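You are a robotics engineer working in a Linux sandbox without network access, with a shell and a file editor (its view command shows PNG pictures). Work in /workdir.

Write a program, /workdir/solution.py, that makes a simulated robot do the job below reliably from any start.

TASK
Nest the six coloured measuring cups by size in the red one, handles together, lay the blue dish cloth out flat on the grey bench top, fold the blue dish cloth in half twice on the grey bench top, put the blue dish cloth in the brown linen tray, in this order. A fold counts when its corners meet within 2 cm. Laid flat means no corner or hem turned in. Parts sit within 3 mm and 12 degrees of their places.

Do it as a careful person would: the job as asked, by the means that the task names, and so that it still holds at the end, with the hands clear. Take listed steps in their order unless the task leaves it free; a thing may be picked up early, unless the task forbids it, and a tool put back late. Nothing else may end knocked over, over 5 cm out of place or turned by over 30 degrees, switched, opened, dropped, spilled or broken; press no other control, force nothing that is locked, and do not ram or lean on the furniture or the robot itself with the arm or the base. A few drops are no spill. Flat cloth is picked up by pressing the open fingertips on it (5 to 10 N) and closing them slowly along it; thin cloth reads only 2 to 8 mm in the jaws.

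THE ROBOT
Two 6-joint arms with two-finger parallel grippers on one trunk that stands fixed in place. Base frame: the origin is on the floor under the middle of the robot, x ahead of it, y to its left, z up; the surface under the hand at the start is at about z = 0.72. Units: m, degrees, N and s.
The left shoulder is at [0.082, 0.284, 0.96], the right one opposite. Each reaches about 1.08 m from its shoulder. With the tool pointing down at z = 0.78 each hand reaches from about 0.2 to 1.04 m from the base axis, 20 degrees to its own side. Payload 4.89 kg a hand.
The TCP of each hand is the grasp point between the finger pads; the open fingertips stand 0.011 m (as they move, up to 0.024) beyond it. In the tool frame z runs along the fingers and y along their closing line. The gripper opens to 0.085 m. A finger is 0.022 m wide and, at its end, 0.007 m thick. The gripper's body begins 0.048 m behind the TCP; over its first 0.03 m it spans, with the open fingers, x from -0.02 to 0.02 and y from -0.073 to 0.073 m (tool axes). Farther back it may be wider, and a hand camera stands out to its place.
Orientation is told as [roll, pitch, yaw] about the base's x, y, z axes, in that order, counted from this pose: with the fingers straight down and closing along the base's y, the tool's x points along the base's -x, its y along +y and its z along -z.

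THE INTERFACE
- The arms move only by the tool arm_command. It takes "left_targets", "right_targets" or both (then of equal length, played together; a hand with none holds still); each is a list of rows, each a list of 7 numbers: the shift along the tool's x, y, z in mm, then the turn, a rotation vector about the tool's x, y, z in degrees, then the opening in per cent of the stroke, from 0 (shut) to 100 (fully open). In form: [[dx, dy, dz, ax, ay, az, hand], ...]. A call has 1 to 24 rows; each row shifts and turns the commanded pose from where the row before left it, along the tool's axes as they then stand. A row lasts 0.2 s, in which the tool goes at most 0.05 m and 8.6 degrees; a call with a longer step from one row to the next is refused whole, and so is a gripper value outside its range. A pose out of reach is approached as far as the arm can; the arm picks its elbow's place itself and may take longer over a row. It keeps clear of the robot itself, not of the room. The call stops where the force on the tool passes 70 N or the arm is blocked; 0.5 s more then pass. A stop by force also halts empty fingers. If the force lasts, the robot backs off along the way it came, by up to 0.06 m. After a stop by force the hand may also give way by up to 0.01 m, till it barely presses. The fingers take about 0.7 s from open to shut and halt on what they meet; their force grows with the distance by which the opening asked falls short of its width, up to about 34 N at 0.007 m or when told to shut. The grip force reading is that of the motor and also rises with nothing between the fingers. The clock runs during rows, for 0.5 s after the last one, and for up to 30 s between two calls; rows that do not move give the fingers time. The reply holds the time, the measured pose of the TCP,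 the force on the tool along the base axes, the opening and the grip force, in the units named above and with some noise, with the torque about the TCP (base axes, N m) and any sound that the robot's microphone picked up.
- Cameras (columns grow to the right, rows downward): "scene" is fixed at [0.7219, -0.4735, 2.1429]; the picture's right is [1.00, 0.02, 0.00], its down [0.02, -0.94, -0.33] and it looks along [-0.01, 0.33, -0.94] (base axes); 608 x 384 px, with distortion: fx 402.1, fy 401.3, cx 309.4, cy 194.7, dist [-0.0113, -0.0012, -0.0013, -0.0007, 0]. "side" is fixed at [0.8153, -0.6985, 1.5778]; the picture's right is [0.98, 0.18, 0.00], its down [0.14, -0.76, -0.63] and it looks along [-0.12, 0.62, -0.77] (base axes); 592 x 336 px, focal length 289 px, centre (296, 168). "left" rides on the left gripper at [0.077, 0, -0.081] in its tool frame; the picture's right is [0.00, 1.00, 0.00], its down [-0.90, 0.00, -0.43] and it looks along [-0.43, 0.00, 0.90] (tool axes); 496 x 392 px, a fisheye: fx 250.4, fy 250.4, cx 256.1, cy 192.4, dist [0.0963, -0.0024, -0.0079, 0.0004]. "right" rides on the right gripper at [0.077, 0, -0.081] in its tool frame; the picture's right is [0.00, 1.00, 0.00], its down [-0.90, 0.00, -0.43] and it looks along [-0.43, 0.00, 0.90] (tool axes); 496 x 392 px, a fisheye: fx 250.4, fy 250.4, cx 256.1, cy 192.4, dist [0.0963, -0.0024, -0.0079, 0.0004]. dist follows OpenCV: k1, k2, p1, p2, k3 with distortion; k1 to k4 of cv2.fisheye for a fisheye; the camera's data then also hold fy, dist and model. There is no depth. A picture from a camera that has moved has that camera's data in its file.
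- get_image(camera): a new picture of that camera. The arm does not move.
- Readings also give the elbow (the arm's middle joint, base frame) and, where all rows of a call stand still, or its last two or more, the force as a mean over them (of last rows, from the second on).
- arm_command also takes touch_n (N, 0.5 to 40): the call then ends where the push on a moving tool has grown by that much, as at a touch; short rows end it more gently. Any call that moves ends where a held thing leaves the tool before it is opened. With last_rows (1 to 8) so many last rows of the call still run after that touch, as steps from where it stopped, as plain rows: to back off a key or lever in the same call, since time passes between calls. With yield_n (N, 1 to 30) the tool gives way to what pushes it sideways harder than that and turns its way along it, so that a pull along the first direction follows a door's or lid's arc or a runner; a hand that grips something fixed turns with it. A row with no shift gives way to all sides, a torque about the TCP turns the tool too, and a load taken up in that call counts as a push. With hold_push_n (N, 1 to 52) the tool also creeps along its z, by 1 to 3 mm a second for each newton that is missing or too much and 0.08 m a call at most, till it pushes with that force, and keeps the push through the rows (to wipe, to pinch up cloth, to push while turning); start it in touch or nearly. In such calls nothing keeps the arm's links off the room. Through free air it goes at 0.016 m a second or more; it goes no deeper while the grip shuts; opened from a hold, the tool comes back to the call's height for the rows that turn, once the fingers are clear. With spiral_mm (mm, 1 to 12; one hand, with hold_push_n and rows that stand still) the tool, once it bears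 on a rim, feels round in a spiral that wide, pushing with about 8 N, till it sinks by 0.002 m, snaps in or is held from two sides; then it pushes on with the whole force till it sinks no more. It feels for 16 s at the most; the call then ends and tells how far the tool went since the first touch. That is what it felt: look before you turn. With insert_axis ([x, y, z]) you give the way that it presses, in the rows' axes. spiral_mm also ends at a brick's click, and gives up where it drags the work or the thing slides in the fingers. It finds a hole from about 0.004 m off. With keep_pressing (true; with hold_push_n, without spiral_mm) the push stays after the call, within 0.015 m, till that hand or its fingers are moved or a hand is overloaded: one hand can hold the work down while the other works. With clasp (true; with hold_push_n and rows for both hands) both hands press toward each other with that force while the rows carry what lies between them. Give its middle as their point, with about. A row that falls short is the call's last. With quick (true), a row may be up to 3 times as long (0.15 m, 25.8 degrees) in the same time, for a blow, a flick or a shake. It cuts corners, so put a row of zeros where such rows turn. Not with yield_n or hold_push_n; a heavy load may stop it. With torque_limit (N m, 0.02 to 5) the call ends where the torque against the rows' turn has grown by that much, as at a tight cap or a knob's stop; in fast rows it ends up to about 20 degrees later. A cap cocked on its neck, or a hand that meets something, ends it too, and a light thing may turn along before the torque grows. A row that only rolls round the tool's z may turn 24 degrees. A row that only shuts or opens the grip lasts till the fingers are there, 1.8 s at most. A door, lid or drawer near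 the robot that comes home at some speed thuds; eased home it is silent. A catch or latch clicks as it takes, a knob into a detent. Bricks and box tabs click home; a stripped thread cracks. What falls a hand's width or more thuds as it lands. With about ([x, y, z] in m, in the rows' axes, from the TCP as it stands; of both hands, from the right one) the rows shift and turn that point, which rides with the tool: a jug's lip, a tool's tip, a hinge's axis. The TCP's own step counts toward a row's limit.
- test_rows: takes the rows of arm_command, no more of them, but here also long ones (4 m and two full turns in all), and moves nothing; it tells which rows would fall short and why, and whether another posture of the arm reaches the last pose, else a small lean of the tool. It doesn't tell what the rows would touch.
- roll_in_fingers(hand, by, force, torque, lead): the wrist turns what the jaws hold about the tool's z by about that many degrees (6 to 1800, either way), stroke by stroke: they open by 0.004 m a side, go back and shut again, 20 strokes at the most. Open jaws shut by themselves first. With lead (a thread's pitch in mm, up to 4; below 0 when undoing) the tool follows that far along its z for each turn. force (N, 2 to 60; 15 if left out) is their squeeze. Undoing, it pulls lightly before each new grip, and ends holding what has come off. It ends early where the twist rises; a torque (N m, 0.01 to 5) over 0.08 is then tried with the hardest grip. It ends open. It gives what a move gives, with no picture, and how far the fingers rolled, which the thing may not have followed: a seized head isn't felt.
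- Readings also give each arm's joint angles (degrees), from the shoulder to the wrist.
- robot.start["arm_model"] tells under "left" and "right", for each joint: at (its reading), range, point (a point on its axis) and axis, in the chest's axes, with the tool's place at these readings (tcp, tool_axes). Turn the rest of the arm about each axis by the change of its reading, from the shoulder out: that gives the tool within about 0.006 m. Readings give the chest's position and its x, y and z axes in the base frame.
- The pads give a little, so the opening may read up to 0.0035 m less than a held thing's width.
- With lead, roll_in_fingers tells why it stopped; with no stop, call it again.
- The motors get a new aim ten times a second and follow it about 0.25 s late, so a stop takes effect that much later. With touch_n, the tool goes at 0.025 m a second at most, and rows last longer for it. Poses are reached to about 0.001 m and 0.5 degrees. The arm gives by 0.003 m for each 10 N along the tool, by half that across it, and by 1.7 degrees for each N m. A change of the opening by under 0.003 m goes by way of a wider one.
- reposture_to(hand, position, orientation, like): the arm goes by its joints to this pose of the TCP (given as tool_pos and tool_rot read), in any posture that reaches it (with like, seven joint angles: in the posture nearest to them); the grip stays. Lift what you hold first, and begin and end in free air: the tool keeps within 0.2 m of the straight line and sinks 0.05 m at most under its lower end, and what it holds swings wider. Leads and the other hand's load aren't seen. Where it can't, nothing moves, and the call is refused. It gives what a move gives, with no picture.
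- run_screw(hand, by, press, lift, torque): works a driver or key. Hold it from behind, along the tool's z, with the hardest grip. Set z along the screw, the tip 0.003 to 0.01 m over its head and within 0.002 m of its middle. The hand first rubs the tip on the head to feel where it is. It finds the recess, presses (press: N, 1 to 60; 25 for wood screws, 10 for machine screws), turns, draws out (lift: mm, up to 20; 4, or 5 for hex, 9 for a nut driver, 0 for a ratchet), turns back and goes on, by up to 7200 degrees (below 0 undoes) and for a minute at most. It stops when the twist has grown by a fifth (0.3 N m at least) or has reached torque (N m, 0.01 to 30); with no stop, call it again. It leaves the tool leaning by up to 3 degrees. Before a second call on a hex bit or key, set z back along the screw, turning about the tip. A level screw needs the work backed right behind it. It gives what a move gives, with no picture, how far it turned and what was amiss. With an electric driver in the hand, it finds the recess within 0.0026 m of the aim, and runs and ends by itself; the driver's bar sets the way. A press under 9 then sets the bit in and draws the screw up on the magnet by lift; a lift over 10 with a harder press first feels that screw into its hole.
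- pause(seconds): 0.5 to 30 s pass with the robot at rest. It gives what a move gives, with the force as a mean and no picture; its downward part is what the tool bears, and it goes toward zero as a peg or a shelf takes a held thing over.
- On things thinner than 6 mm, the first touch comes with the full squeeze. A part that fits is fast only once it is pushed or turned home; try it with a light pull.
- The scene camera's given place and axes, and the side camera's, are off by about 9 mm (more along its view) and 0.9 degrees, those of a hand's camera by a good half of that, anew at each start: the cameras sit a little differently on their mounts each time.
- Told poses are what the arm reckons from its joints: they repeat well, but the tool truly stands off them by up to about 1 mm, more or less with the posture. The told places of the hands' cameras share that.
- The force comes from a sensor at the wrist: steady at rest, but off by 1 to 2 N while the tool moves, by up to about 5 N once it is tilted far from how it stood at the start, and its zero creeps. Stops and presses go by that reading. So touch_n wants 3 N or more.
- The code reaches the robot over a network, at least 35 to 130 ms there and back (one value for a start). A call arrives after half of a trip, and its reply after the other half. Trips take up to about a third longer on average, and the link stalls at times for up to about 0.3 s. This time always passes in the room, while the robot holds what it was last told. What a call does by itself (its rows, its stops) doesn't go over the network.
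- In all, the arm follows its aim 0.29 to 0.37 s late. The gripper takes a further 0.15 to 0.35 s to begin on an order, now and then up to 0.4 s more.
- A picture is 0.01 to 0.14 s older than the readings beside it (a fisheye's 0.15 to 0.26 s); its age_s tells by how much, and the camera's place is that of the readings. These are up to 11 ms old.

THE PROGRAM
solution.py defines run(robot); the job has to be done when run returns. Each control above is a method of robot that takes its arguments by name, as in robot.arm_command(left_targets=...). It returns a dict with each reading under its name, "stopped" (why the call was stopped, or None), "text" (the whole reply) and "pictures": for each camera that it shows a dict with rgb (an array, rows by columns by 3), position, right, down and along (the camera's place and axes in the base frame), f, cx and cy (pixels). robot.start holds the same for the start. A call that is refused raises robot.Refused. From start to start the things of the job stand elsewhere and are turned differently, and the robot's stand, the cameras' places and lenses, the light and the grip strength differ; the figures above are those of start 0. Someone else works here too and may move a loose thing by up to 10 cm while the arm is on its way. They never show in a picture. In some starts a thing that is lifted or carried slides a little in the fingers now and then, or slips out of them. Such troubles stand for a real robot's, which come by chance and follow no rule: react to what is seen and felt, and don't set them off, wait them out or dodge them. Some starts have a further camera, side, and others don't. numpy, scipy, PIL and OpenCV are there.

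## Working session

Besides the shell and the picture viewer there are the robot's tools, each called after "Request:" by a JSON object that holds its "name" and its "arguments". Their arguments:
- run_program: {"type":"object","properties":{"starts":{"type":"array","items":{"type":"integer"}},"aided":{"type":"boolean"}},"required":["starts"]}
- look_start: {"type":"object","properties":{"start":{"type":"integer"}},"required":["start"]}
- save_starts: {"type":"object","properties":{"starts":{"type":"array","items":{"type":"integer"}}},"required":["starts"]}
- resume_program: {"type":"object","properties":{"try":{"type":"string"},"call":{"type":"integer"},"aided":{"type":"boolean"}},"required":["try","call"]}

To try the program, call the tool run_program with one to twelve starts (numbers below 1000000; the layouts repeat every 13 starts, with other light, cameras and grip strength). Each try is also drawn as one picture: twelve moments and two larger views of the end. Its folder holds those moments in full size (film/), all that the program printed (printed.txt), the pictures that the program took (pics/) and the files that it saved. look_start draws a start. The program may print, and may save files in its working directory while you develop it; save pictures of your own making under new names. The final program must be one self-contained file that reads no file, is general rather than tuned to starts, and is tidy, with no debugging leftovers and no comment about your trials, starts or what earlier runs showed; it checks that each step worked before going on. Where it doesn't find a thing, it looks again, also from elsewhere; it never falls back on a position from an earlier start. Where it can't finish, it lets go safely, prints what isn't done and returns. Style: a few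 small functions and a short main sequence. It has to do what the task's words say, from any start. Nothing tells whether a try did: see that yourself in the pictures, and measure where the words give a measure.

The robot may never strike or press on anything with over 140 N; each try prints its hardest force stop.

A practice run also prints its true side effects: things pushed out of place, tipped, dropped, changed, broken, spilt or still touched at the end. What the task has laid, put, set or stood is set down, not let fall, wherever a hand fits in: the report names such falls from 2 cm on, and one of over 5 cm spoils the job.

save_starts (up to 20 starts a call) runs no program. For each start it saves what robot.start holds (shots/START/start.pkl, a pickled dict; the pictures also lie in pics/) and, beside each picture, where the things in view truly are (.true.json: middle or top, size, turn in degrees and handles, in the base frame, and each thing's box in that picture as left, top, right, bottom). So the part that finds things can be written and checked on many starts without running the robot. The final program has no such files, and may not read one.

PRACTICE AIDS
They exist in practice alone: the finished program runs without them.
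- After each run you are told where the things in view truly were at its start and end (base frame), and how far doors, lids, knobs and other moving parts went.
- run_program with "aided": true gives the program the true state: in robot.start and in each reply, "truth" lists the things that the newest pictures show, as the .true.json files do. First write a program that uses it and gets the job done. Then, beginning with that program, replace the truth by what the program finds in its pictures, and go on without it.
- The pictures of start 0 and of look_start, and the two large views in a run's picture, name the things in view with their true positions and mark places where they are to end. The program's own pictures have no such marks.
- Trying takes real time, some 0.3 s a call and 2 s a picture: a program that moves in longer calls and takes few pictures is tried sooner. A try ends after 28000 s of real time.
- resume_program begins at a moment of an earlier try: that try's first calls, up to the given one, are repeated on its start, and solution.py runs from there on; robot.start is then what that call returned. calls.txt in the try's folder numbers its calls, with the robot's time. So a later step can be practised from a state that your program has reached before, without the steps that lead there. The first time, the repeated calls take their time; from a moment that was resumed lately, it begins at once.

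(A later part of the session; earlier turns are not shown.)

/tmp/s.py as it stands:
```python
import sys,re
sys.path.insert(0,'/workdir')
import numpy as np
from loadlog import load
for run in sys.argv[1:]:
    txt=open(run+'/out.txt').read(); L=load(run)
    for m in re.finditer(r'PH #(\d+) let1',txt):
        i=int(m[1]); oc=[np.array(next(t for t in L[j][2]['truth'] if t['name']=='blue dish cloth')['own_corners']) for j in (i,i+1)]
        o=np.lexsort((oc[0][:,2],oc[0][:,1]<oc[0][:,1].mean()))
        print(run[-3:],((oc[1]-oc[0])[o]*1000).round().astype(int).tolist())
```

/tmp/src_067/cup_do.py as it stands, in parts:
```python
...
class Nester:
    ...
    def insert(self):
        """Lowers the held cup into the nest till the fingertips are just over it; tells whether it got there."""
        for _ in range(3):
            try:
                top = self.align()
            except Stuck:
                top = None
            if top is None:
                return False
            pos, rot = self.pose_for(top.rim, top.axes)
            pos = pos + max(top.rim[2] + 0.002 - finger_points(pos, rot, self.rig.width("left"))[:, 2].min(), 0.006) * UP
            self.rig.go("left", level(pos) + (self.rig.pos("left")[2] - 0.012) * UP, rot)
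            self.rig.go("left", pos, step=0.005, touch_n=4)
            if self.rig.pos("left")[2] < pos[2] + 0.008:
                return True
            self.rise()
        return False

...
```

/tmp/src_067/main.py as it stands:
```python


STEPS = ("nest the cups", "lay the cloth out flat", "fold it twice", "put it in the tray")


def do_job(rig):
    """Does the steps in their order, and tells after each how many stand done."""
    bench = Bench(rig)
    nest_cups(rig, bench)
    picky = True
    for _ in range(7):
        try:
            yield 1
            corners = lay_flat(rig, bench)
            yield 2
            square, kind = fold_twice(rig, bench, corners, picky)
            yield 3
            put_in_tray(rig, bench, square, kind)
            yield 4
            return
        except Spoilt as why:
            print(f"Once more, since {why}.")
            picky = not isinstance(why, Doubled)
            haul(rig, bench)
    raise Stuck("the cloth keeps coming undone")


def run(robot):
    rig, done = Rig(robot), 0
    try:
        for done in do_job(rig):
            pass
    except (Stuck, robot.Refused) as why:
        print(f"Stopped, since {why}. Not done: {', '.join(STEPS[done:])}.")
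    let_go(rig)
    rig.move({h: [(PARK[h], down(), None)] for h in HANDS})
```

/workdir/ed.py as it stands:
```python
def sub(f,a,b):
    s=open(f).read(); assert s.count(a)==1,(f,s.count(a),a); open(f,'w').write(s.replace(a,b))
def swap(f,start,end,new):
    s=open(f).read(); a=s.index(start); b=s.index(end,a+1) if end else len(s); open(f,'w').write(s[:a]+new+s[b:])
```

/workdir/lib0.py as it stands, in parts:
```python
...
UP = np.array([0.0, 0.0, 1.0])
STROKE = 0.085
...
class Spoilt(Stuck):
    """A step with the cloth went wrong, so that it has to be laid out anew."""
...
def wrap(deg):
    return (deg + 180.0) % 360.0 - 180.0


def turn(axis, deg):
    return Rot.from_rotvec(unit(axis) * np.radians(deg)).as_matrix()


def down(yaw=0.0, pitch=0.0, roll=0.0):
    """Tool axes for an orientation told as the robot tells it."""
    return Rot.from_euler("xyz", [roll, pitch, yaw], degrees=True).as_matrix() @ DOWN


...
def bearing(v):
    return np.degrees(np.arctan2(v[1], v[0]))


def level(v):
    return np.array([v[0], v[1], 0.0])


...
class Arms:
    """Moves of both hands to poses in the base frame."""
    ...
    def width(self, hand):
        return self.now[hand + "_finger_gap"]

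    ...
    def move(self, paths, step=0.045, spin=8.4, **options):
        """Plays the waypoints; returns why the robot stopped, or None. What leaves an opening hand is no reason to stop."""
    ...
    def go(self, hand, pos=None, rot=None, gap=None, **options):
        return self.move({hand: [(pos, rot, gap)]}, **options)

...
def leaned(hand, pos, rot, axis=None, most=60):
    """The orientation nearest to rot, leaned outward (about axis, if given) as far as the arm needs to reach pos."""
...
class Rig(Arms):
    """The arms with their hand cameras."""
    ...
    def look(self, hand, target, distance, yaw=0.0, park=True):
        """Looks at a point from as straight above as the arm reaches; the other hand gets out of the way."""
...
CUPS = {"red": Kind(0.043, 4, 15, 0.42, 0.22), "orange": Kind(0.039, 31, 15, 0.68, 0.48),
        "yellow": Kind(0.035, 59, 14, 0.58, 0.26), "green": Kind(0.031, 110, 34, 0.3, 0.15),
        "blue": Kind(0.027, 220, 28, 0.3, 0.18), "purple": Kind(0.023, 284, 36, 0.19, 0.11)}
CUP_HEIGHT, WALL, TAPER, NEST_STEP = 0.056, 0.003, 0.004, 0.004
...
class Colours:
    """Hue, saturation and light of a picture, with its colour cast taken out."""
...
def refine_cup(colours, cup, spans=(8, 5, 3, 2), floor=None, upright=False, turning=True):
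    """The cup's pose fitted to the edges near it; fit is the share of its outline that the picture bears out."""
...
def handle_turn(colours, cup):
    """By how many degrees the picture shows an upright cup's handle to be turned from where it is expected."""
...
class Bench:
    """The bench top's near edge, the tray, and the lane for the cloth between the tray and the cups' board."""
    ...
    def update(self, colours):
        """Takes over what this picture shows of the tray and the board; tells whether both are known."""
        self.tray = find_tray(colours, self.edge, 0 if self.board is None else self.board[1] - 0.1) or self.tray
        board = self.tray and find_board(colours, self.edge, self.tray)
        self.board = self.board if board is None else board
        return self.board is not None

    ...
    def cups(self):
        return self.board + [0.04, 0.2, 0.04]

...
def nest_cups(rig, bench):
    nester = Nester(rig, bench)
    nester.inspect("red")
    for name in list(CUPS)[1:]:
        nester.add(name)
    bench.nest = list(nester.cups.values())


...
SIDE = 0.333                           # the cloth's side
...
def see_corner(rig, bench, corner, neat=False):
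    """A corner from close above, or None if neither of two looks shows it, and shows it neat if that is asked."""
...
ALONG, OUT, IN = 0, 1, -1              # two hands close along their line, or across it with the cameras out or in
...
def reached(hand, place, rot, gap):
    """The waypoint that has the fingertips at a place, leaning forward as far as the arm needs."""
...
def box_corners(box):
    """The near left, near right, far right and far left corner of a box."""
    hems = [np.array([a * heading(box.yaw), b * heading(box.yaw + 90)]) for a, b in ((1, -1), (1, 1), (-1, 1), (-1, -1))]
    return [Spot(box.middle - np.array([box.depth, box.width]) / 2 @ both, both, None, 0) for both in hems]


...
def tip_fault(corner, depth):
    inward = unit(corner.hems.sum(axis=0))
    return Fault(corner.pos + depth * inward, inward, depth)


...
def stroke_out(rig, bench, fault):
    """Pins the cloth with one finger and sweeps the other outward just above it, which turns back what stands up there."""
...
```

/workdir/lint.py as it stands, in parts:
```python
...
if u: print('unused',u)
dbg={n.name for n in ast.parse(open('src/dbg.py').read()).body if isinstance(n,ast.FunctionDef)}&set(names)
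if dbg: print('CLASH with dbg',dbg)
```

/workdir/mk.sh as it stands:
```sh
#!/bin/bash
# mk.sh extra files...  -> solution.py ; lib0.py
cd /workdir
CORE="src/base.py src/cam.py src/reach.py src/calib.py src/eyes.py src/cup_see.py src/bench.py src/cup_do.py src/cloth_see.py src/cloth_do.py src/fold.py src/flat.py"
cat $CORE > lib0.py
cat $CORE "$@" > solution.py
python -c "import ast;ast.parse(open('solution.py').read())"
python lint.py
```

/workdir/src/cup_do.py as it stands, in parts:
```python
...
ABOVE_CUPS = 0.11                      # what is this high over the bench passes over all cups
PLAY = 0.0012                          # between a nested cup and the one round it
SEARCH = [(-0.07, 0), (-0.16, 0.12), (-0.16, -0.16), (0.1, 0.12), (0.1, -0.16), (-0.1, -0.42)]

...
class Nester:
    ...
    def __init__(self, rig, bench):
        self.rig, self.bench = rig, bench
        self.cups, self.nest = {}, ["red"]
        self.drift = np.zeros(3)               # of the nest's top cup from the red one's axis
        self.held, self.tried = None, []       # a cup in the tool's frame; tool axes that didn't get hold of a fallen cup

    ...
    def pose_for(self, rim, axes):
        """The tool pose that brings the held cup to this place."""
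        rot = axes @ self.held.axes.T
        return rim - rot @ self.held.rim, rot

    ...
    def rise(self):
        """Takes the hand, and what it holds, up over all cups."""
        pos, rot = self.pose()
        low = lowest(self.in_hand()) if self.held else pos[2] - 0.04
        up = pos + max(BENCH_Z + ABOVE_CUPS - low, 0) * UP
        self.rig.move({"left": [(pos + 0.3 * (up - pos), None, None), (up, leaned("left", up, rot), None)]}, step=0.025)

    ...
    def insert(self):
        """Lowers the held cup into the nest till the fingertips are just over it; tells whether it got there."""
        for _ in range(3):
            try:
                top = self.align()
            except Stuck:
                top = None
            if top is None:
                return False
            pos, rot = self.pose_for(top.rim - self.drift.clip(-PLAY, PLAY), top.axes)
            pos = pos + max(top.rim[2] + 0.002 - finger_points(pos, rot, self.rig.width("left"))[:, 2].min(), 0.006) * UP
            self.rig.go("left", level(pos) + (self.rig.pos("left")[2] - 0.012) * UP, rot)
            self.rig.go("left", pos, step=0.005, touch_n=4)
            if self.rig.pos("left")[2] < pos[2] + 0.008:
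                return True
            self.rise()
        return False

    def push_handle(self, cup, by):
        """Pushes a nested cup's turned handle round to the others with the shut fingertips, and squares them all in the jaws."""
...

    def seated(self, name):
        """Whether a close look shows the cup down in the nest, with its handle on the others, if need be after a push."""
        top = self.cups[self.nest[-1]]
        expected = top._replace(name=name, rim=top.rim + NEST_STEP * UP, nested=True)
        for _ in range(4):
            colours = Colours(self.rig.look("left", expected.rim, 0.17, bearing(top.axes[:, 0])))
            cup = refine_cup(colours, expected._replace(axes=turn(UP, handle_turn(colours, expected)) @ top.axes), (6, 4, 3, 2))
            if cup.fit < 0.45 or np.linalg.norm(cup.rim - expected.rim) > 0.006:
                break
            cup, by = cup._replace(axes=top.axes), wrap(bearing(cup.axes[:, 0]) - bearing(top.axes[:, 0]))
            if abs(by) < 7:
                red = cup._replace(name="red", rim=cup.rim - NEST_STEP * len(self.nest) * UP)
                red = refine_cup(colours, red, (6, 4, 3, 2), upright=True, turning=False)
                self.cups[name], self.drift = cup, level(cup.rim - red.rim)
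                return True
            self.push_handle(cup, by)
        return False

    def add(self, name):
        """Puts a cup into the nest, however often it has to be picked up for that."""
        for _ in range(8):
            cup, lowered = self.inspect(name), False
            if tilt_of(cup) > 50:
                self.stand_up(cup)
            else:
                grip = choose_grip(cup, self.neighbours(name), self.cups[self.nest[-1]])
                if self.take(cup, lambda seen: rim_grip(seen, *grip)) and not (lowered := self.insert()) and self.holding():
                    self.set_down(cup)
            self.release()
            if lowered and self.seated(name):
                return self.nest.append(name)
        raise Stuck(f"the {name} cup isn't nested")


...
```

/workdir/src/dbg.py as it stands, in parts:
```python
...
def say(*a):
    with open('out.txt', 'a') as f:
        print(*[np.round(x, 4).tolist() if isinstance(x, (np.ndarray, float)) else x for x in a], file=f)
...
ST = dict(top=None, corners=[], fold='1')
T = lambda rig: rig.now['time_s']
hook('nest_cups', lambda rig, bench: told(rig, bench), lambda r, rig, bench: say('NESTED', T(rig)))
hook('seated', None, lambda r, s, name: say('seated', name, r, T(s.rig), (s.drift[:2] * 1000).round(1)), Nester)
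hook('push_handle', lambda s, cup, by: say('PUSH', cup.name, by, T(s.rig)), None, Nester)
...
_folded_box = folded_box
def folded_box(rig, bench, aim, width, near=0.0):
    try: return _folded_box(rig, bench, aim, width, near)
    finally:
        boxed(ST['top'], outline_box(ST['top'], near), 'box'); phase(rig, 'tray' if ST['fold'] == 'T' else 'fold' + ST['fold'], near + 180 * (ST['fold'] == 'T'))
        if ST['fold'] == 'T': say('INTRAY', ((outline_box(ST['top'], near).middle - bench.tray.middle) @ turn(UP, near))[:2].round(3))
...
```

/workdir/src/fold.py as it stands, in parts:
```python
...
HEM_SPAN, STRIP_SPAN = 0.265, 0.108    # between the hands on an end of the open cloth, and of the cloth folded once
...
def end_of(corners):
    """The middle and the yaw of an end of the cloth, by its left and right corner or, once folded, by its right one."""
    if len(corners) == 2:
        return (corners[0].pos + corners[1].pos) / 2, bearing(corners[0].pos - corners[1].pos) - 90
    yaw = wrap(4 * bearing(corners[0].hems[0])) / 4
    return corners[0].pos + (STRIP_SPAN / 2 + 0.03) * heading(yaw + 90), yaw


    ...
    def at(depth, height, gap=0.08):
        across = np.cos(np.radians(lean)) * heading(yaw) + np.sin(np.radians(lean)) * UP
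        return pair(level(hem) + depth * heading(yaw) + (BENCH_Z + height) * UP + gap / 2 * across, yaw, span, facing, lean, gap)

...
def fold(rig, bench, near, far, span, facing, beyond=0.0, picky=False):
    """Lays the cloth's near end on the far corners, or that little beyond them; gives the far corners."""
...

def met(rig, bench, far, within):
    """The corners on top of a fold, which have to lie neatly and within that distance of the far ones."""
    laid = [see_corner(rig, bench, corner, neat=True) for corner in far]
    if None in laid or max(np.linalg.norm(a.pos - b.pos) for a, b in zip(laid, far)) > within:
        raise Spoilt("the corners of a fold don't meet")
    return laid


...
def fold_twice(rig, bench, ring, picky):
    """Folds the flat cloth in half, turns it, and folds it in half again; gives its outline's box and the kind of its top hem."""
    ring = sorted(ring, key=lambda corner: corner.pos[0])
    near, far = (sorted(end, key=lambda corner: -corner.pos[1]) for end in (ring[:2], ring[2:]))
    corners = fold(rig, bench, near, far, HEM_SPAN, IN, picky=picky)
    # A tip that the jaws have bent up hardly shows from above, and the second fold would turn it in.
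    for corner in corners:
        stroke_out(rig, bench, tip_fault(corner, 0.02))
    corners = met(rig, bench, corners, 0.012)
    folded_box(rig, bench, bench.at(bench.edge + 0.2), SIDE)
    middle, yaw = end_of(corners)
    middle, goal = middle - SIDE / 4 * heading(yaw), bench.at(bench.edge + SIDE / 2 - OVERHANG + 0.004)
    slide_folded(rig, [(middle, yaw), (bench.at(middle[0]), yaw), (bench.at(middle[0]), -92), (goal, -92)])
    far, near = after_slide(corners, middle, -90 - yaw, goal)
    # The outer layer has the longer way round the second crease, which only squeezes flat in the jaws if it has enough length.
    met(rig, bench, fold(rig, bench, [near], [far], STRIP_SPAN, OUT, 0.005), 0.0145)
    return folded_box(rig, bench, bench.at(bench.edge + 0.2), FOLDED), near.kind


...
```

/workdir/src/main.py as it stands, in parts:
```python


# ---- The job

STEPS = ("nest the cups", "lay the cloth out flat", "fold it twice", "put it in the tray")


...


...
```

```bash
cd /workdir && python /tmp/s.py runs/070_*; cat src/reach.py; grep -n "stroke\|let1\|CN\|SPOILT\|SHORT" runs/070_start319/out.txt | cut -c1-200 | head -40
```

```text
312 [[0, 3, 0], [0, 4, -1], [1, 2, 0], [1, 2, -1]]
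314 [[15, 10, 0], [14, 7, 0], [7, 12, 1], [6, 9, 0]]
315 [[1, 2, 0], [0, 4, 0], [3, 2, 0], [5, 2, -1]]
316 [[1, 1, 0], [-1, 5, 0], [0, 1, 0], [0, 3, 0]]
317 [[-1, 1, 0], [-1, 1, 0], [1, -1, 0], [2, -1, -2]]
318 [[-1, 1, 0], [-3, 1, 2], [0, 0, 0], [0, 0, -1]]
319 [[34, 24, 0], [32, 27, 0], [11, 27, 0], [12, 28, 1]]
319 [[0, 1, 0], [-1, 1, 0], [1, -1, 0], [-1, -1, 0]]
320 [[14, 14, 0], [11, 16, 1], [5, 10, 0], [9, 15, -1]]
320 [[3, 2, 0], [2, 2, 0], [0, -1, 0], [-1, 0, 0]]
321 [[1, 2, 0], [1, 0, 0], [0, -1, 1], [-2, -1, 2]]
322 [[1, 1, -1], [-1, 1, -1], [3, 0, 0], [3, 1, 1]]
323 [[4, 0, 0], [4, 3, -1], [0, 3, 0], [0, 3, 0]]


# ---- What the arms reach

ARM_BASE = {"left": np.array([0.06, 0.42, 0.96]), "right": np.array([0.06, -0.42, 0.96])}
FULL_STRETCH = 0.805                   # shoulder to first wrist joint, elbow still a little bent
FULL_ROLL = 173.5                      # of the last joint, either way
HAND_BALLS = np.array([[0, 0.03, -0.01, 0.016], [0, -0.03, -0.01, 0.016], [0, 0.042, -0.055, 0.026],   # centre, radius
                       [0, -0.042, -0.055, 0.026], [0, 0, -0.11, 0.045], [0, 0, -0.175, 0.048],
                       [0, 0, -0.242, 0.07], [0.077, 0, -0.09, 0.032]])


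def first_wrist(hand, pos, rot):
    """The first wrist joint seen from the shoulder, and the arm's heading, with the tool at this pose."""
    wrist = np.asarray(pos) - 0.242 * rot[:, 2] - ARM_BASE[hand]
    swing = np.degrees(np.arcsin(min(0.134 / np.hypot(*wrist[:2]), 1.0)))
    ahead = heading(bearing(wrist) + OUTWARD[hand] * swing)
    return wrist - 0.1 * unit(np.cross(rot[:, 2], np.cross(UP, ahead))), ahead


def stretch(hand, pos, rot):
    joint, ahead = first_wrist(hand, pos, rot)
    return np.hypot(joint @ ahead, joint[2])


def wrist_roll(hand, pos, rot):
    """The angle of the arm's last joint with the tool at this pose."""
    link = np.cross(rot[:, 2], np.cross(UP, first_wrist(hand, pos, rot)[1])) @ rot
    return bearing(-link)


def reaches(hand, pos, rot):
    return stretch(hand, pos, rot) < FULL_STRETCH and abs(wrist_roll(hand, pos, rot)) < FULL_ROLL


def leaned(hand, pos, rot, axis=None, most=60):
    """The orientation nearest to rot, leaned outward (about axis, if given) as far as the arm needs to reach pos."""
    outward = np.cross(unit(level(np.asarray(pos) - ARM_BASE[hand])), UP)
    axis = outward if axis is None else axis * np.sign(axis @ outward)
    for angle in range(0, most + 1, 2):
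        tilted = turn(axis, angle) @ rot
        if stretch(hand, pos, tilted) < FULL_STRETCH:
            break
    return tilted


def arm_balls(hand, pos, rot):
    """Balls (centre and radius) that cover the hand, the wrist and the forearm."""
    joint, ahead = first_wrist(hand, pos, rot)
    inline = (joint @ ahead) * ahead + joint[2] * UP
    span = np.linalg.norm(inline)
    along = (0.425 ** 2 - 0.392 ** 2 + span ** 2) / (2 * span)
    rise = unit(np.cross(inline, np.cross(UP, ahead))) * np.sqrt(max(0.425 ** 2 - along ** 2, 0))
    links = np.vstack([joint, np.linspace(inline, inline * along / span + rise, 6)]) + ARM_BASE[hand]
    return np.r_[np.c_[pos + HAND_BALLS[:, :3] @ rot.T, HAND_BALLS[:, 3]], np.c_[links, np.full(7, 0.065)]]


def room_between(poses):
    """The least distance between the two arms at these tool poses."""
    a, b = (arm_balls(h, *poses[h][:2]) for h in HANDS)
    return np.min(np.linalg.norm(a[:, None, :3] - b[:, :3], axis=2) - a[:, 3:] - b[:, 3])
36:stroke [0.814, -0.159] 135 0.008 430.2
37:stroked 442.9
41:CN #44 corner [0.705 0.168] yaw -1.2 fit 0.99 err [[0, -2]]
42:CN #45 corner [ 0.703 -0.163] yaw 0.8 fit 0.99 err [[-2, 1]]
43:CN #46 corner [0.373 0.171] yaw -1.5 fit 0.99 err [[0, 0]]
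44:CN #47 corner [ 0.369 -0.163] yaw -0.1 fit 0.99 err [[-2, 1]]
45:CN #48 corner [0.7   0.171] yaw -0.4 fit 0.99 err [[1, -1]]
46:CN #49 corner [ 0.702 -0.162] yaw 1.1 fit 0.99 err [[-2, 0]]
47:CN #50 corner [0.368 0.168] yaw -0.5 fit 0.99 err [[0, 1]]
48:CN #51 corner [ 0.368 -0.165] yaw 0.3 fit 0.99 err [[-2, 0]]
53:PH #56 let1      4    0   2 |    2   -1   1 | 4 [40.1, 40.1] 0.727 538.4
54:stroke [0.67, 0.155] -136 0.02 538.4
55:stroked 550.7
56:stroke [0.671, -0.146] 138 0.02 550.7
57:stroked 562.0
58:CN #58 corner None
59:CN #59 corner [ 0.697 -0.135] yaw -2.9 fit 0.99 err [[1, 0], [-2, 0]]
60:SPOILT the corners of a fold don't meet 569.2
74:CN #69 corner [0.703 0.168] yaw 1.3 fit 0.84 err [[5, 0]]
75:CN #70 corner [ 0.703 -0.163] yaw 1.6 fit 0.99 err [[0, 0]]
76:CN #71 corner [0.373 0.17 ] yaw -1.5 fit 0.98 err [[0, 1]]
77:CN #72 corner [ 0.372 -0.164] yaw 0.2 fit 0.98 err [[-1, 1]]
78:CN #73 corner [0.701 0.167] yaw 1.2 fit 0.87 err [[5, 0]]
79:CN #74 corner [ 0.701 -0.164] yaw 1.7 fit 0.99 err [[1, -1]]
80:CN #75 corner [0.371 0.168] yaw -1.6 fit 0.98 err [[1, 0]]
81:CN #76 corner [ 0.369 -0.164] yaw -0.4 fit 0.99 err [[-1, 1]]
86:PH #81 let1      1    0   2 |    5   -1   2 | 5 [40.1, 40.1] 0.727 757.5
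87:stroke [0.672, 0.152] -136 0.02 757.5
88:stroked 769.6
89:stroke [0.672, -0.149] 136 0.02 769.6
90:stroked 781.1
91:CN #82 corner [0.682 0.169] yaw 2.3 fit 0.99 err [[-2, 1], [-2, 1]]
92:CN #83 corner [ 0.686 -0.164] yaw 1.1 fit 0.99 err [[-1, 2], [2, 1]]
96:CN #85 corner [ 0.705 -0.083] yaw 0.7 fit 0.99 err [[1, 1], [0, 0]]
97:CN #86 corner [ 0.374 -0.079] yaw 0.5 fit 0.99 err [[0, -1], [-1, -4]]
102:CN #90 corner [ 0.69  -0.084] yaw 0.8 fit 0.99 err [[-3, -2], [-5, -1], [-3, -3], [-3, -2]]
```

```bash
cd /workdir && sed -n 120,200p src/cloth_see.py; cat src/bench.py | sed -n 60,105p; cat src/eyes.py
```

```text
        if corner.fit > least and all(np.linalg.norm(corner.pos - c.pos) > 0.05 for c in corners):
            corners.append(corner)
    return corners


def find_tips(top):
    """The points where the cloth's outline sticks out, as (place, direction into the cloth, bluntness)."""
    outline = max(cv2.findContours(top.mask.astype(np.uint8), cv2.RETR_EXTERNAL, cv2.CHAIN_APPROX_NONE)[0], key=len)
    cells = outline[:, 0, ::-1]
    window = disc(0.05).astype(np.float32)
    cover = cv2.filter2D(top.mask.astype(np.float32), -1, window / window.sum())[cells[:, 0], cells[:, 1]]
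    tips = []
    for i in np.argsort(cover):
        place = top.place(cells[i])
        if cover[i] < 0.52 and all(np.linalg.norm(place - tip[0]) > 0.06 for tip in tips):
            near = top.body[np.linalg.norm(top.body - place, axis=1) < 0.055]
            tips.append((place, unit(near.mean(axis=0) - place), cover[i]))
    return tips


def closer_corner(view, corner):
    """A corner as a close look shows it, or None."""
    def window(along, across):
        return (np.minimum(along, across) > -0.01) * (np.maximum(along, across) < 0.055) * (np.maximum(along, across) > 0.02)

    top = TopView(view, level(corner.pos) + (BENCH_Z + 0.002) * UP, 0.12)
    for spot in find_corners(top, 0.72) if top.area > 0.002 else []:
        if np.linalg.norm(spot.pos - corner.pos) < 0.04 and spot.hems.sum(axis=0) @ corner.hems.sum(axis=0) > 1.8:
            return fit_patch(top, spot, (0, 0), window)


def see_corner(rig, bench, corner, neat=False):
    """A corner from close above, or None if neither of two looks shows it, and shows it neat if that is asked."""
    hand = bench.nearer_hand(corner.pos)
    for distance in (0.25, 0.3):
        view = rig.look(hand, corner.pos + 0.02 * corner.hems.sum(axis=0), distance)
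        if (spot := closer_corner(view, corner)) and not (neat and dog_eared(view, spot)):
            return spot
        hand = other(hand) if abs(corner.pos[1]) < 0.1 else hand


def dog_eared(view, corner):
    """Whether the stripes break off where they run into a corner."""
    along, across = np.meshgrid(np.arange(0.005, 0.06, 0.001), np.arange(0.001, 0.034, 0.001))
    logs = np.log(cv2.GaussianBlur(view.rgb.astype(np.float32), (0, 0), 0.7) + 6)
    patch = view.sample(corner.pos + np.stack([along, across], -1) @ corner.hems, logs)
    plain = np.median(patch[:, 28:], axis=1, keepdims=True)
    change = np.min([np.linalg.norm(patch - np.roll(plain, k, axis=0), axis=2) for k in range(-3, 4)], axis=0)
    return np.count_nonzero(change[3:-3, :23] > 0.65) > 22


def quarter_points(view, corner):
    """The points of the open cloth in the quarter that has this corner. Its white is a little warmer than the bench's grey."""
    points = corner.pos + np.stack(np.meshgrid(*[np.arange(-0.03, 0.17, 0.001)] * 2), -1) @ corner.hems
    logs = np.log(cv2.GaussianBlur(view.rgb.astype(np.float32), (0, 0), 0.8) + 6)
    warmth, blue = view.sample(points, logs[..., 0] - logs[..., 2]), view.sample(points, blueness(view.rgb)) > 0.5
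    white = (np.abs(warmth - np.percentile(warmth[55:130, 55:130], 90)) < 0.028) & (ndimage.distance_transform_edt(~blue) < 14)
    light, square = view.sample(points, logs[..., 2]), np.ones((5, 5), np.uint8)
    cloth = ((blue | white) & (light > np.median(light[55:130, 55:130]) - 0.7)).astype(np.uint8)
    cloth = cv2.morphologyEx(cv2.morphologyEx(cloth, cv2.MORPH_CLOSE, square), cv2.MORPH_OPEN, square)
    labels = ndimage.label(cloth)[0]
    return points[labels == 1 + np.bincount(labels.ravel(), minlength=2)[1:].argmax()]


def see_cloth(rig, bench, aim):
    """A top view of the cloth, from over the place where it is expected or else from over where it shows."""
    detours = [bench.at(bench.edge + 0.2), bench.tray.middle, bench.at(bench.edge + 0.45), bench.cups]
    for _ in range(8):
        aim = level(aim) + (BENCH_Z + 0.001) * UP
        view = rig.look("right", aim - [0.02, 0, 0], 0.5)
        top = TopView(view, aim)
        if top.area > 0.06 * SIDE ** 2:
            middle = (top.body.min(axis=0) + top.body.max(axis=0)) / 2
            if np.linalg.norm(middle - aim) < 0.09:
                bench.update(Colours(view))
                return top
            aim = middle
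        elif detours:
            aim = detours.pop(0)
    raise Stuck("the cloth is nowhere in sight")
class Bench:
    """The bench top's near edge, the tray, and the lane for the cloth between the tray and the cups' board."""

    def __init__(self, rig):
        self.edge = self.tray = self.board = self.nest = None
        for aim in ((0.47, -0.15), (0.56, -0.08), (0.51, 0.0), (0.6, -0.2), (0.45, -0.3), (0.7, -0.1)):
            colours = Colours(rig.look("right", np.array([*aim, BENCH_Z]), 0.5))
            if not self.edge and (rough := find_edge(colours, 0.28, 0.68)):
                closer = Colours(rig.look("right", np.array([rough + 0.02, -0.05, BENCH_Z]), 0.24))
                self.edge = find_edge(closer, rough - 0.03, rough + 0.035)
            elif self.edge and self.update(colours):
                return
        raise Stuck("the bench, its board and the tray can't be made out")

    def update(self, colours):
        """Takes over what this picture shows of the tray and the board; tells whether both are known."""
        self.tray = find_tray(colours, self.edge, 0 if self.board is None else self.board[1] - 0.1) or self.tray
        board = self.tray and find_board(colours, self.edge, self.tray)
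        self.board = self.board if board is None else board
        return self.board is not None

    @property
    def cups(self):
        return self.board + [0.04, 0.2, 0.04]

    @property
    def lane(self):
        turned = np.radians(self.tray.yaw)
        return (self.board[1] + self.tray.middle[1] + TRAY_SIDE / 2 * (np.cos(turned) + abs(np.sin(turned)))) / 2

    def at(self, x, height=0.0):
        return np.array([x, self.lane, BENCH_Z + height])

    def nearer_hand(self, place):
        return HANDS[int(place[1] < self.lane)]

    def room(self, pos, rot, gap):
        """How clear a hand that closes at this pose is of the tray's wall, the cups and their board, and of the near edge."""
        fingers = np.vstack([finger_points(pos, rot, opening) for opening in np.linspace(0, gap, 6)])
        balls = np.r_[np.c_[fingers, np.zeros(len(fingers))], np.c_[pos + HAND_BALLS[2:, :3] @ rot.T, HAND_BALLS[2:, 3]]]
        off = np.abs((balls[:, :3] - self.tray.middle) @ turn(UP, self.tray.yaw))[:, :2].max(axis=1)
        tray = np.maximum(np.abs(off - TRAY_SIDE / 2 + 0.004) - 0.004, balls[:, 2] - BENCH_Z - TRAY_WALL)
        x, y, z = (balls[:, :3] - self.board).T
        board = np.max([np.abs(x) - BOARD_HALF, -y, z - BOARD_HEIGHT], axis=0)
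        things = np.min([tray, board, cup_distance(self.nest, balls[:, :3])], axis=0) - 0.005
        return min((things - balls[:, 3]).min(), fingers[::4, 0].min() - self.edge + 0.006)


PARK = {"left": np.array([0.52, 0.40, 1.0]), "right": np.array([0.52, -0.40, 1.0])}
SIGHT = np.array([-0.14, 0.0, 0.99])   # the middle of what a hand camera sees past its fingers, in tool axes


def other(hand):
    return HANDS[hand == "left"]


class Rig(Arms):
    """The arms with their hand cameras."""

    def __init__(self, robot):
        super().__init__(robot)
        self.mount = {h: find_mount(robot.start["pictures"][h]) for h in HANDS}

    def view(self, hand):
        """A new picture of a hand's camera, placed by the best mount found so far."""
        picture = self.picture(hand)
        if self.mount[hand][1] > 0.22 and self.width(hand) > STROKE - 0.0003:
            self.mount[hand] = min(self.mount[hand], find_mount(picture), key=lambda found: found[1])
        view = View(picture)
        view.pos, view.axes = mounted(self.pos(hand), self.rot(hand), self.mount[hand][0])
        return view

    def look(self, hand, target, distance, yaw=0.0, park=True):
        """Looks at a point from as straight above as the arm reaches; the other hand gets out of the way."""
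        axis = np.cross(unit(level(target - ARM_BASE[hand])), UP)
        roll = wrist_roll(hand, target, down(yaw))
        yaw -= np.sign(roll) * max(abs(roll) - FULL_ROLL + 20, 0)
        for lean in range(0, 50, 2):
            rot = turn(axis, lean) @ down(yaw) @ turn([0, 1, 0], 8)
            pos = target - rot @ (distance * SIGHT + CAMERA_AT)
            if reaches(hand, pos, rot):
                break
        paths = {hand: [(pos, rot, None)] + STILL * 2}
        if park:
            paths[other(hand)] = [(PARK[other(hand)], down(), None)]
        self.move(paths)
        return self.view(hand)
```

```bash
cd /workdir && cp -r src /tmp/src_070 && cat > /tmp/e.py <<'EOF'
from ed import *
f='src/cup_do.py'
sub(f,'''PLAY = 0.0012                          # between a nested cup and the one round it
''','''DRIFT = 0.0018                         # the play between nested cups may add up to this much
''')
sub(f,'''        self.drift = np.zeros(3)               # of the nest's top cup from the red one's axis
''','')
sub(f,'self.pose_for(top.rim - self.drift.clip(-PLAY, PLAY), top.axes)','self.pose_for(top.rim, top.axes)')
swap(f,'    def seated(self, name):','    def add(self, name):','''    def centre(self, cup, axis):
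        """Spreads the fingertips inside a nested cup, which shifts it within its play onto this axis."""
        snug = 2 * (np.sqrt((CUPS[cup.name].radius - WALL) ** 2 - 0.011 ** 2) - 0.007)
        loose, place = snug - 0.013, level(axis) + (cup.rim[2] - 0.006) * UP
        pos, rot, _ = reached("left", place, down(wrap(2 * bearing(cup.rim - axis) + 180) / 2), snug)
        self.rig.move({"left": [(pos + height * UP, leaned("left", pos + height * UP, rot), loose) for height in (0.06, 0.015, 0.015)]})
        if not self.rig.go("left", pos, rot, step=0.005, touch_n=4):
            self.rig.move({"left": [(None, None, gap) for gap in np.r_[np.linspace(loose, snug, 5), [snug] * 4, [loose] * 4]]})
        self.rise()
        self.rig.go("left", gap=STROKE)

    def seated(self, name):
        """Whether a close look shows the cup down in the nest, with its handle on the others, if need be after a push."""
        top = self.cups[self.nest[-1]]
        expected = top._replace(name=name, rim=top.rim + NEST_STEP * UP, nested=True)
        for attempt in range(5):
            colours = Colours(self.rig.look("left", expected.rim, 0.17, bearing(top.axes[:, 0])))
            cup = refine_cup(colours, expected._replace(axes=turn(UP, handle_turn(colours, expected)) @ top.axes), (6, 4, 3, 2))
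            if cup.fit < 0.45 or np.linalg.norm(cup.rim - expected.rim) > 0.006:
                break
            cup, by = cup._replace(axes=top.axes), wrap(bearing(cup.axes[:, 0]) - bearing(top.axes[:, 0]))
            red = cup._replace(name="red", rim=cup.rim - NEST_STEP * len(self.nest) * UP)
            red = refine_cup(colours, red, (6, 4, 3, 2), upright=True, turning=False)
            if abs(by) > 7:
                self.push_handle(cup, by)
            elif attempt < 2 and np.linalg.norm(level(cup.rim - red.rim)) > DRIFT:
                self.centre(cup, red.rim)
            else:
                self.cups[name] = cup
                return True
        return False

''')
f='src/fold.py'
swap(f,'def met(rig, bench, far, within):','def folded_box(','''def met(rig, bench, far, within, neat=True):
    """The corners on top of a fold, which have to lie within that distance of the far ones, and neatly if that is asked."""
    laid = [see_corner(rig, bench, corner, neat) for corner in far]
    if None in laid or max(np.linalg.norm(a.pos - b.pos) for a, b in zip(laid, far)) > within:
        raise Spoilt("the corners of a fold don't meet")
    return laid


''')
swap(f,'    corners = fold(rig, bench, near, far, HEM_SPAN, IN, picky=picky)','    middle, yaw = end_of(corners)','''    # A tip that the jaws have bent up hardly shows from above, and the second fold would turn it in.
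    for corner in met(rig, bench, fold(rig, bench, near, far, HEM_SPAN, IN, picky=picky), 0.012, neat=False):
        stroke_out(rig, bench, tip_fault(corner, 0.02))
    corners = met(rig, bench, box_corners(folded_box(rig, bench, bench.at(bench.edge + 0.2), SIDE))[:1:-1], 0.025)
''')
f='src/dbg.py'
sub(f,"say('seated', name, r, T(s.rig), (s.drift[:2] * 1000).round(1)), Nester)","say('seated', name, r, T(s.rig), (level(s.cups[name].rim - ST['red'].rim)[:2] * 1000).round(1)), Nester)\nhook('refine_cup', None, lambda r, *a, **k: r.name == 'red' and ST.update(red=r))\nhook('centre', lambda s, cup, axis: say('CENTRE', cup.name, ((cup.rim - axis)[:2] * 1000).round(1), T(s.rig)), None, Nester)")
EOF
PYTHONPATH=. python /tmp/e.py; cat ed.py; sed -n '/^def fold_twice/,/^def onset/p' src/fold.py; cat src/expA.py src/expS.py src/expM.py; grep -n "" runs/070_start316/calls.txt | sed -n 1,110p | cut -c1-110
```

```text
def sub(f,a,b):
    s=open(f).read(); assert s.count(a)==1,(f,s.count(a),a); open(f,'w').write(s.replace(a,b))
def swap(f,start,end,new):
    s=open(f).read(); a=s.index(start); b=s.index(end,a+1) if end else len(s); open(f,'w').write(s[:a]+new+s[b:])
def fold_twice(rig, bench, ring, picky):
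    """Folds the flat cloth in half, turns it, and folds it in half again; gives its outline's box and the kind of its top hem."""
    ring = sorted(ring, key=lambda corner: corner.pos[0])
    near, far = (sorted(end, key=lambda corner: -corner.pos[1]) for end in (ring[:2], ring[2:]))
    # A tip that the jaws have bent up hardly shows from above, and the second fold would turn it in.
    for corner in met(rig, bench, fold(rig, bench, near, far, HEM_SPAN, IN, picky=picky), 0.012, neat=False):
        stroke_out(rig, bench, tip_fault(corner, 0.02))
    corners = met(rig, bench, box_corners(folded_box(rig, bench, bench.at(bench.edge + 0.2), SIDE))[:1:-1], 0.025)
    middle, yaw = end_of(corners)
    middle, goal = middle - SIDE / 4 * heading(yaw), bench.at(bench.edge + SIDE / 2 - OVERHANG + 0.004)
    slide_folded(rig, [(middle, yaw), (bench.at(middle[0]), yaw), (bench.at(middle[0]), -92), (goal, -92)])
    far, near = after_slide(corners, middle, -90 - yaw, goal)
    # The outer layer has the longer way round the second crease, which only squeezes flat in the jaws if it has enough length.
    met(rig, bench, fold(rig, bench, [near], [far], STRIP_SPAN, OUT, 0.005), 0.0145)
    return folded_box(rig, bench, bench.at(bench.edge + 0.2), FOLDED), near.kind


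def onset(offsets):

_see = see_cloth
def see_cloth(rig, bench, aim):
    if rig.now['time_s'] > 1300: raise Stuck('time')
    return _see(rig, bench, aim)
_run = run
def run(robot):
    try: _run(robot)
    except Exception:
        import traceback; say('CRASH', traceback.format_exc()); print('CRASH')

def run(robot):
    rig = fresh(robot); bench = true_bench(rig); ST['fold'] = '1'
    see_cloth(rig, bench, bench.at(bench.edge + 0.2))
    oc = true_corners()[0]; side = np.argsort(-oc[:, 1]).reshape(2, 2); l, r = (s[np.argsort(-oc[s, 2])] for s in side)
    ORDER[:] = [l[0], l[1], r[1], r[0]]; say('ORDER', ORDER, oc[ORDER]); phase(rig, 'let1')
    far = [Spot(level(oc[i]) + BENCH_Z * UP, np.array([heading(180), heading(a)]), 0, 1) for i, a in ((l[1], -90), (r[1], 90))]
    corners = [see_corner(rig, bench, c) for c in far]
    for corner in corners:
        stroke_out(rig, bench, tip_fault(corner, 0.02))
    corners = met(rig, bench, corners, 0.012)
    folded_box(rig, bench, bench.at(bench.edge + 0.2), SIDE)
    middle, yaw = end_of(corners)
    middle, goal = middle - SIDE / 4 * heading(yaw), bench.at(bench.edge + SIDE / 2 - OVERHANG + 0.004)
    slide_folded(rig, [(middle, yaw), (bench.at(middle[0]), yaw), (bench.at(middle[0]), -92), (goal, -92)])
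    far, near = after_slide(corners, middle, -90 - yaw, goal)
    met(rig, bench, fold(rig, bench, [near], [far], STRIP_SPAN, OUT, 0.005), 0.0145)
    folded_box(rig, bench, bench.at(bench.edge + 0.2), FOLDED)

G = run.__globals__
G['Bench'].__init__ = lambda self, rig: self.__dict__.update(true_bench(rig).__dict__)
G['nest_cups'] = lambda rig, bench: None
G['see_corner'] = lambda rig, bench, c, *a, **k: rig.look(HANDS[int(c.pos[1] < bench.lane)], c.pos, 0.25) and c
G['closer_corner'] = lambda view, c: c._replace(kind=int(c.hems.sum(0)[0] > 0))
G['folded_box'] = lambda rig, bench, aim, width, near=0: rig.look('right', aim, 0.5) and Box(aim, 0, 0.17, 0.16, 1)
G['onset'] = lambda offsets: 0.0; _fo = fanned_out; G['fanned_out'] = lambda *a: _fo(*a) * 0
1:1 2.4 s arm_command
2:2 2.5 s get_image
3:3 5.4 s arm_command
4:4 5.5 s get_image
5:5 7.9 s arm_command
6:6 8.0 s get_image
7:7 11.1 s arm_command
8:8 11.2 s get_image
9:9 17.8 s arm_command
10:10 17.9 s get_image
11:11 20.9 s arm_command
12:12 21.0 s get_image
13:13 23.2 s arm_command
14:14 24.8 s arm_command
15:15 25.0 s get_image
16:16 26.4 s arm_command
17:17 28.1 s arm_command
18:18 30.1 s arm_command
19:19 31.9 s arm_command
20:20 34.6 s arm_command
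21:21 34.7 s get_image
22:22 35.8 s arm_command
23:23 38.5 s arm_command
24:24 40.7 s arm_command
25:25 41.9 s arm_command
26:26 42.8 s arm_command
27:27 44.4 s arm_command
28:28 44.5 s get_image
29:29 47.2 s arm_command
30:30 47.3 s get_image
31:31 48.9 s arm_command
32:32 50.5 s arm_command
33:33 50.5 s get_image
34:34 51.6 s arm_command
35:35 53.4 s arm_command
36:36 55.6 s arm_command
37:37 57.5 s arm_command
38:38 60.7 s arm_command
39:39 60.8 s get_image
40:40 61.9 s arm_command
41:41 64.6 s arm_command
42:42 66.7 s arm_command
43:43 67.9 s arm_command
44:44 68.9 s arm_command
45:45 70.4 s arm_command
46:46 70.5 s get_image
47:47 76.2 s arm_command
48:48 76.2 s get_image
49:49 78.6 s arm_command
50:50 80.2 s arm_command
51:51 80.3 s get_image
52:52 81.3 s arm_command
53:53 83.0 s arm_command
54:54 85.0 s arm_command
55:55 87.0 s arm_command
56:56 92.6 s arm_command
57:57 93.5 s arm_command
58:58 93.6 s get_image
59:59 94.7 s arm_command
60:60 97.4 s arm_command
61:61 99.4 s arm_command
62:62 100.6 s arm_command
63:63 101.9 s arm_command
64:64 103.5 s arm_command
65:65 103.5 s get_image
66:66 105.6 s arm_command
67:67 105.7 s get_image
68:68 108.1 s arm_command
69:69 109.7 s arm_command
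70:70 109.8 s get_image
71:71 110.8 s arm_command
72:72 112.7 s arm_command
73:73 114.9 s arm_command
74:74 116.7 s arm_command
75:75 119.1 s arm_command
76:76 119.2 s get_image
77:77 120.2 s arm_command
78:78 123.0 s arm_command
79:79 125.1 s arm_command
80:80 126.3 s arm_command
81:81 127.6 s arm_command
82:82 129.2 s arm_command
83:83 129.3 s get_image
84:84 131.1 s arm_command
85:85 131.2 s get_image
86:86 133.5 s arm_command
87:87 135.1 s arm_command
88:88 135.2 s get_image
89:89 136.2 s arm_command
90:90 137.7 s arm_command
91:91 140.0 s arm_command
92:92 141.8 s arm_command
93:93 143.7 s arm_command
94:94 143.8 s get_image
95:95 144.8 s arm_command
96:96 147.6 s arm_command
97:97 149.8 s arm_command
98:98 151.0 s arm_command
99:99 152.4 s arm_command
100:100 153.9 s arm_command
101:101 154.0 s get_image
102:102 157.5 s arm_command
103:103 157.5 s get_image
104:104 159.1 s arm_command
105:105 159.2 s get_image
106:106 163.0 s arm_command
107:107 166.3 s arm_command
108:108 177.3 s arm_command
109:109 179.6 s arm_command
110:110 184.4 s arm_command
```

```bash
cd /workdir && cat > src/expT.py <<'EOF'

DRIFT = 0.0009
def run(robot):
    rig = Rig(robot); bench = Bench(rig)
    try: nest_cups(rig, bench)
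    except Exception:
        import traceback; say('CRASH', traceback.format_exc()); print('CRASH')
    rig.look('left', bench.nest[0].rim, 0.25)
_mv = Arms.move
def _spy(self, paths, *a, **k):
    s = _mv(self, paths, *a, **k)
    if len(paths.get('left', [])) == 13: say('  spread', s, self.now['left_force'], self.now['left_grip_force'], self.width('left'))
    return s
Arms.move = _spy
EOF
./mk.sh src/main.py src/dbg.py src/expT.py
```

```text
CLASH with dbg {'folded_box'}
```

Request:
{"name": "run_program", "arguments": {"starts": [316,320,323,312], "aided": true}}

```text
start 316: the program ran to its end; ended at 185 s after 117 calls; force stops 0; side effects: none; picture: runs/071_start316/film.png
truly, at the start (base frame, m): orange nesting cup middle [0.889, 0.425, 0.76], turned 139.0 degrees; yellow nesting cup middle [0.608, 0.478, 0.747], turned 95.0 degrees; green nesting cup middle [0.946, 0.225, 0.748], turned -94.0 degrees; blue nesting cup middle [0.722, 0.42, 0.76], turned 100.0 degrees; purple nesting cup middle [0.671, 0.255, 0.76], turned 90.0 degrees; blue dish cloth middle [0.816, -0.108, 0.741], its own corners [[0.771, -0.133, 0.721], [0.848, -0.199, 0.721], [0.855, -0.168, 0.724], [0.787, 0.044, 0.721]], 23% lying open; grey bench top top [0.889, -0.04, 0.72], turned -90.0 degrees; linen tray top [0.884, -0.346, 0.725], turned -101.0 degrees; drying board middle [0.744, 0.295, 0.726], turned -90.0 degrees; red nesting cup middle [0.775, 0.245, 0.76], turned 90.0 degrees
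truly, at the end (base frame, m): orange nesting cup middle [0.775, 0.246, 0.764], turned 90.0 degrees; yellow nesting cup middle [0.775, 0.248, 0.768], turned 89.0 degrees; green nesting cup middle [0.775, 0.25, 0.772], turned 90.0 degrees; blue nesting cup middle [0.775, 0.251, 0.776], turned 90.0 degrees; purple nesting cup middle [0.775, 0.254, 0.78], turned 90.0 degrees; blue dish cloth middle [0.816, -0.108, 0.741], its own corners [[0.771, -0.133, 0.721], [0.848, -0.199, 0.721], [0.855, -0.168, 0.724], [0.787, 0.044, 0.721]], 23% lying open; grey bench top top [0.889, -0.04, 0.72], turned -90.0 degrees; linen tray top [0.884, -0.346, 0.725], turned -101.0 degrees; red nesting cup middle [0.775, 0.245, 0.76], turned 90.0 degrees; drying board middle [0.744, 0.295, 0.726], turned -90.0 degrees

start 320: the program ran to its end; ended at 181 s after 106 calls; force stops 0; side effects: none; picture: runs/071_start320/film.png
truly, at the start (base frame, m): orange nesting cup middle [0.727, 0.342, 0.76], turned -90.0 degrees; yellow nesting cup middle [0.509, 0.376, 0.76], turned -108.0 degrees; green nesting cup middle [0.874, 0.315, 0.748], turned -17.0 degrees; blue nesting cup middle [0.623, 0.336, 0.76], turned -90.0 degrees; purple nesting cup middle [0.552, 0.186, 0.76], turned 148.0 degrees; blue dish cloth middle [0.712, -0.09, 0.744], its own corners [[0.659, -0.12, 0.721], [0.708, -0.211, 0.721], [0.734, -0.145, 0.721], [0.715, 0.06, 0.721]], 23% lying open; grey bench top top [0.789, -0.04, 0.72], turned -90.0 degrees; linen tray top [0.728, -0.39, 0.725], turned -75.0 degrees; red nesting cup middle [0.675, 0.245, 0.76], turned 90.0 degrees; drying board middle [0.644, 0.295, 0.726], turned -90.0 degrees
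truly, at the end (base frame, m): orange nesting cup middle [0.675, 0.247, 0.764], turned 90.0 degrees; yellow nesting cup middle [0.675, 0.249, 0.768], turned 90.0 degrees; green nesting cup middle [0.675, 0.251, 0.772], turned 90.0 degrees; blue nesting cup middle [0.675, 0.253, 0.776], turned 90.0 degrees; purple nesting cup middle [0.675, 0.256, 0.78], turned 90.0 degrees; blue dish cloth middle [0.712, -0.09, 0.744], its own corners [[0.659, -0.12, 0.721], [0.708, -0.211, 0.721], [0.734, -0.145, 0.721], [0.715, 0.06, 0.721]], 23% lying open; grey bench top top [0.789, -0.04, 0.72], turned -90.0 degrees; linen tray top [0.728, -0.39, 0.725], turned -75.0 degrees; red nesting cup middle [0.675, 0.245, 0.76], turned 90.0 degrees; drying board middle [0.644, 0.295, 0.726], turned -90.0 degrees; brown linen tray middle [0.728, -0.39, 0.735], turned -75.0 degrees
truly, parts that move: door lever turns from 0 (shut) to 40 (open) degrees: -0 at the start, -0 to -0 on the way, -0 at the end

start 323: the program ran to its end; ended at 262 s after 147 calls; force stops 0; side effects: none; picture: runs/071_start323/film.png
truly, at the start (base frame, m): orange nesting cup middle [0.85, 0.443, 0.756], turned -9.0 degrees; yellow nesting cup middle [0.588, 0.375, 0.76], turned 86.0 degrees; green nesting cup middle [0.863, 0.166, 0.76], turned -91.0 degrees; blue nesting cup middle [0.716, 0.415, 0.76], turned 83.0 degrees; purple nesting cup middle [0.624, 0.184, 0.76], turned -179.0 degrees; blue dish cloth middle [0.716, -0.066, 0.742], its own corners [[0.662, -0.059, 0.721], [0.678, -0.152, 0.721], [0.703, -0.136, 0.722], [0.819, 0.02, 0.721]], 22% lying open; grey bench top top [0.889, -0.04, 0.72], turned -90.0 degrees; linen tray top [0.87, -0.423, 0.725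], turned -121.0 degrees; red nesting cup middle [0.775, 0.245, 0.76], turned 90.0 degrees; drying board middle [0.744, 0.295, 0.726], turned -90.0 degrees; brown linen tray middle [0.87, -0.423, 0.735], turned -121.0 degrees
truly, at the end (base frame, m): orange nesting cup middle [0.776, 0.244, 0.764], turned 91.0 degrees; yellow nesting cup middle [0.776, 0.245, 0.768], turned 90.0 degrees; green nesting cup middle [0.776, 0.248, 0.772], turned 89.0 degrees; blue nesting cup middle [0.776, 0.25, 0.776], turned 90.0 degrees; purple nesting cup middle [0.776, 0.253, 0.78], turned 90.0 degrees; blue dish cloth middle [0.716, -0.066, 0.742], its own corners [[0.662, -0.059, 0.721], [0.678, -0.152, 0.721], [0.703, -0.136, 0.722], [0.819, 0.02, 0.721]], 22% lying open; grey bench top top [0.889, -0.04, 0.72], turned -90.0 degrees; linen tray top [0.87, -0.423, 0.725], turned -121.0 degrees; red nesting cup middle [0.775, 0.243, 0.76], turned 90.0 degrees; drying board middle [0.744, 0.295, 0.726], turned -90.0 degrees; brown linen tray middle [0.87, -0.423, 0.735], turned -121.0 degrees
truly, parts that move: door lever turns from 0 (shut) to 40 (open) degrees: -0 at the start, -0 to -0 on the way, -0 at the end

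start 312: the program ran to its end; ended at 157 s after 103 calls; force stops 0; side effects: none; picture: runs/071_start312/film.png
truly, at the start (base frame, m): orange nesting cup middle [0.797, 0.457, 0.748], turned 177.0 degrees; yellow nesting cup middle [0.599, 0.431, 0.758], turned -48.0 degrees; green nesting cup middle [0.904, 0.325, 0.76], turned 19.0 degrees; blue nesting cup middle [0.723, 0.336, 0.76], turned -90.0 degrees; purple nesting cup middle [0.671, 0.255, 0.76], turned 90.0 degrees; blue dish cloth middle [0.705, -0.099, 0.743], its own corners [[0.649, -0.088, 0.721], [0.642, -0.199, 0.721], [0.696, -0.16, 0.721], [0.766, 0.028, 0.721]], 22% lying open; grey bench top top [0.889, -0.04, 0.72], turned -90.0 degrees; linen tray top [0.818, -0.374, 0.725], turned -75.0 degrees; drying board middle [0.744, 0.295, 0.726], turned -90.0 degrees; red nesting cup middle [0.775, 0.245, 0.76], turned 90.0 degrees; brown linen tray middle [0.818, -0.374, 0.735], turned -75.0 degrees; door lever middle [0.439, 0.772, 1.021], turned to -0.0 degrees (shut 0.0, open 40.0)
truly, at the end (base frame, m): orange nesting cup middle [0.774, 0.246, 0.764], turned 90.0 degrees; yellow nesting cup middle [0.775, 0.249, 0.768], turned 90.0 degrees; green nesting cup middle [0.775, 0.251, 0.772], turned 90.0 degrees; blue nesting cup middle [0.775, 0.252, 0.776], turned 90.0 degrees; purple nesting cup middle [0.775, 0.255, 0.78], turned 90.0 degrees; blue dish cloth middle [0.705, -0.099, 0.743], its own corners [[0.649, -0.088, 0.721], [0.642, -0.199, 0.721], [0.696, -0.16, 0.721], [0.766, 0.028, 0.721]], 22% lying open; grey bench top top [0.889, -0.04, 0.72], turned -90.0 degrees; linen tray top [0.818, -0.374, 0.725], turned -75.0 degrees; red nesting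 cup middle [0.775, 0.245, 0.76], turned 90.0 degrees; drying board middle [0.744, 0.295, 0.726], turned -90.0 degrees; brown linen tray middle [0.818, -0.374, 0.735], turned -75.0 degrees
truly, parts that move: door lever turns from 0 (shut) to 40 (open) degrees: -0 at the start, -0 to -0 on the way, -0 at the end
```

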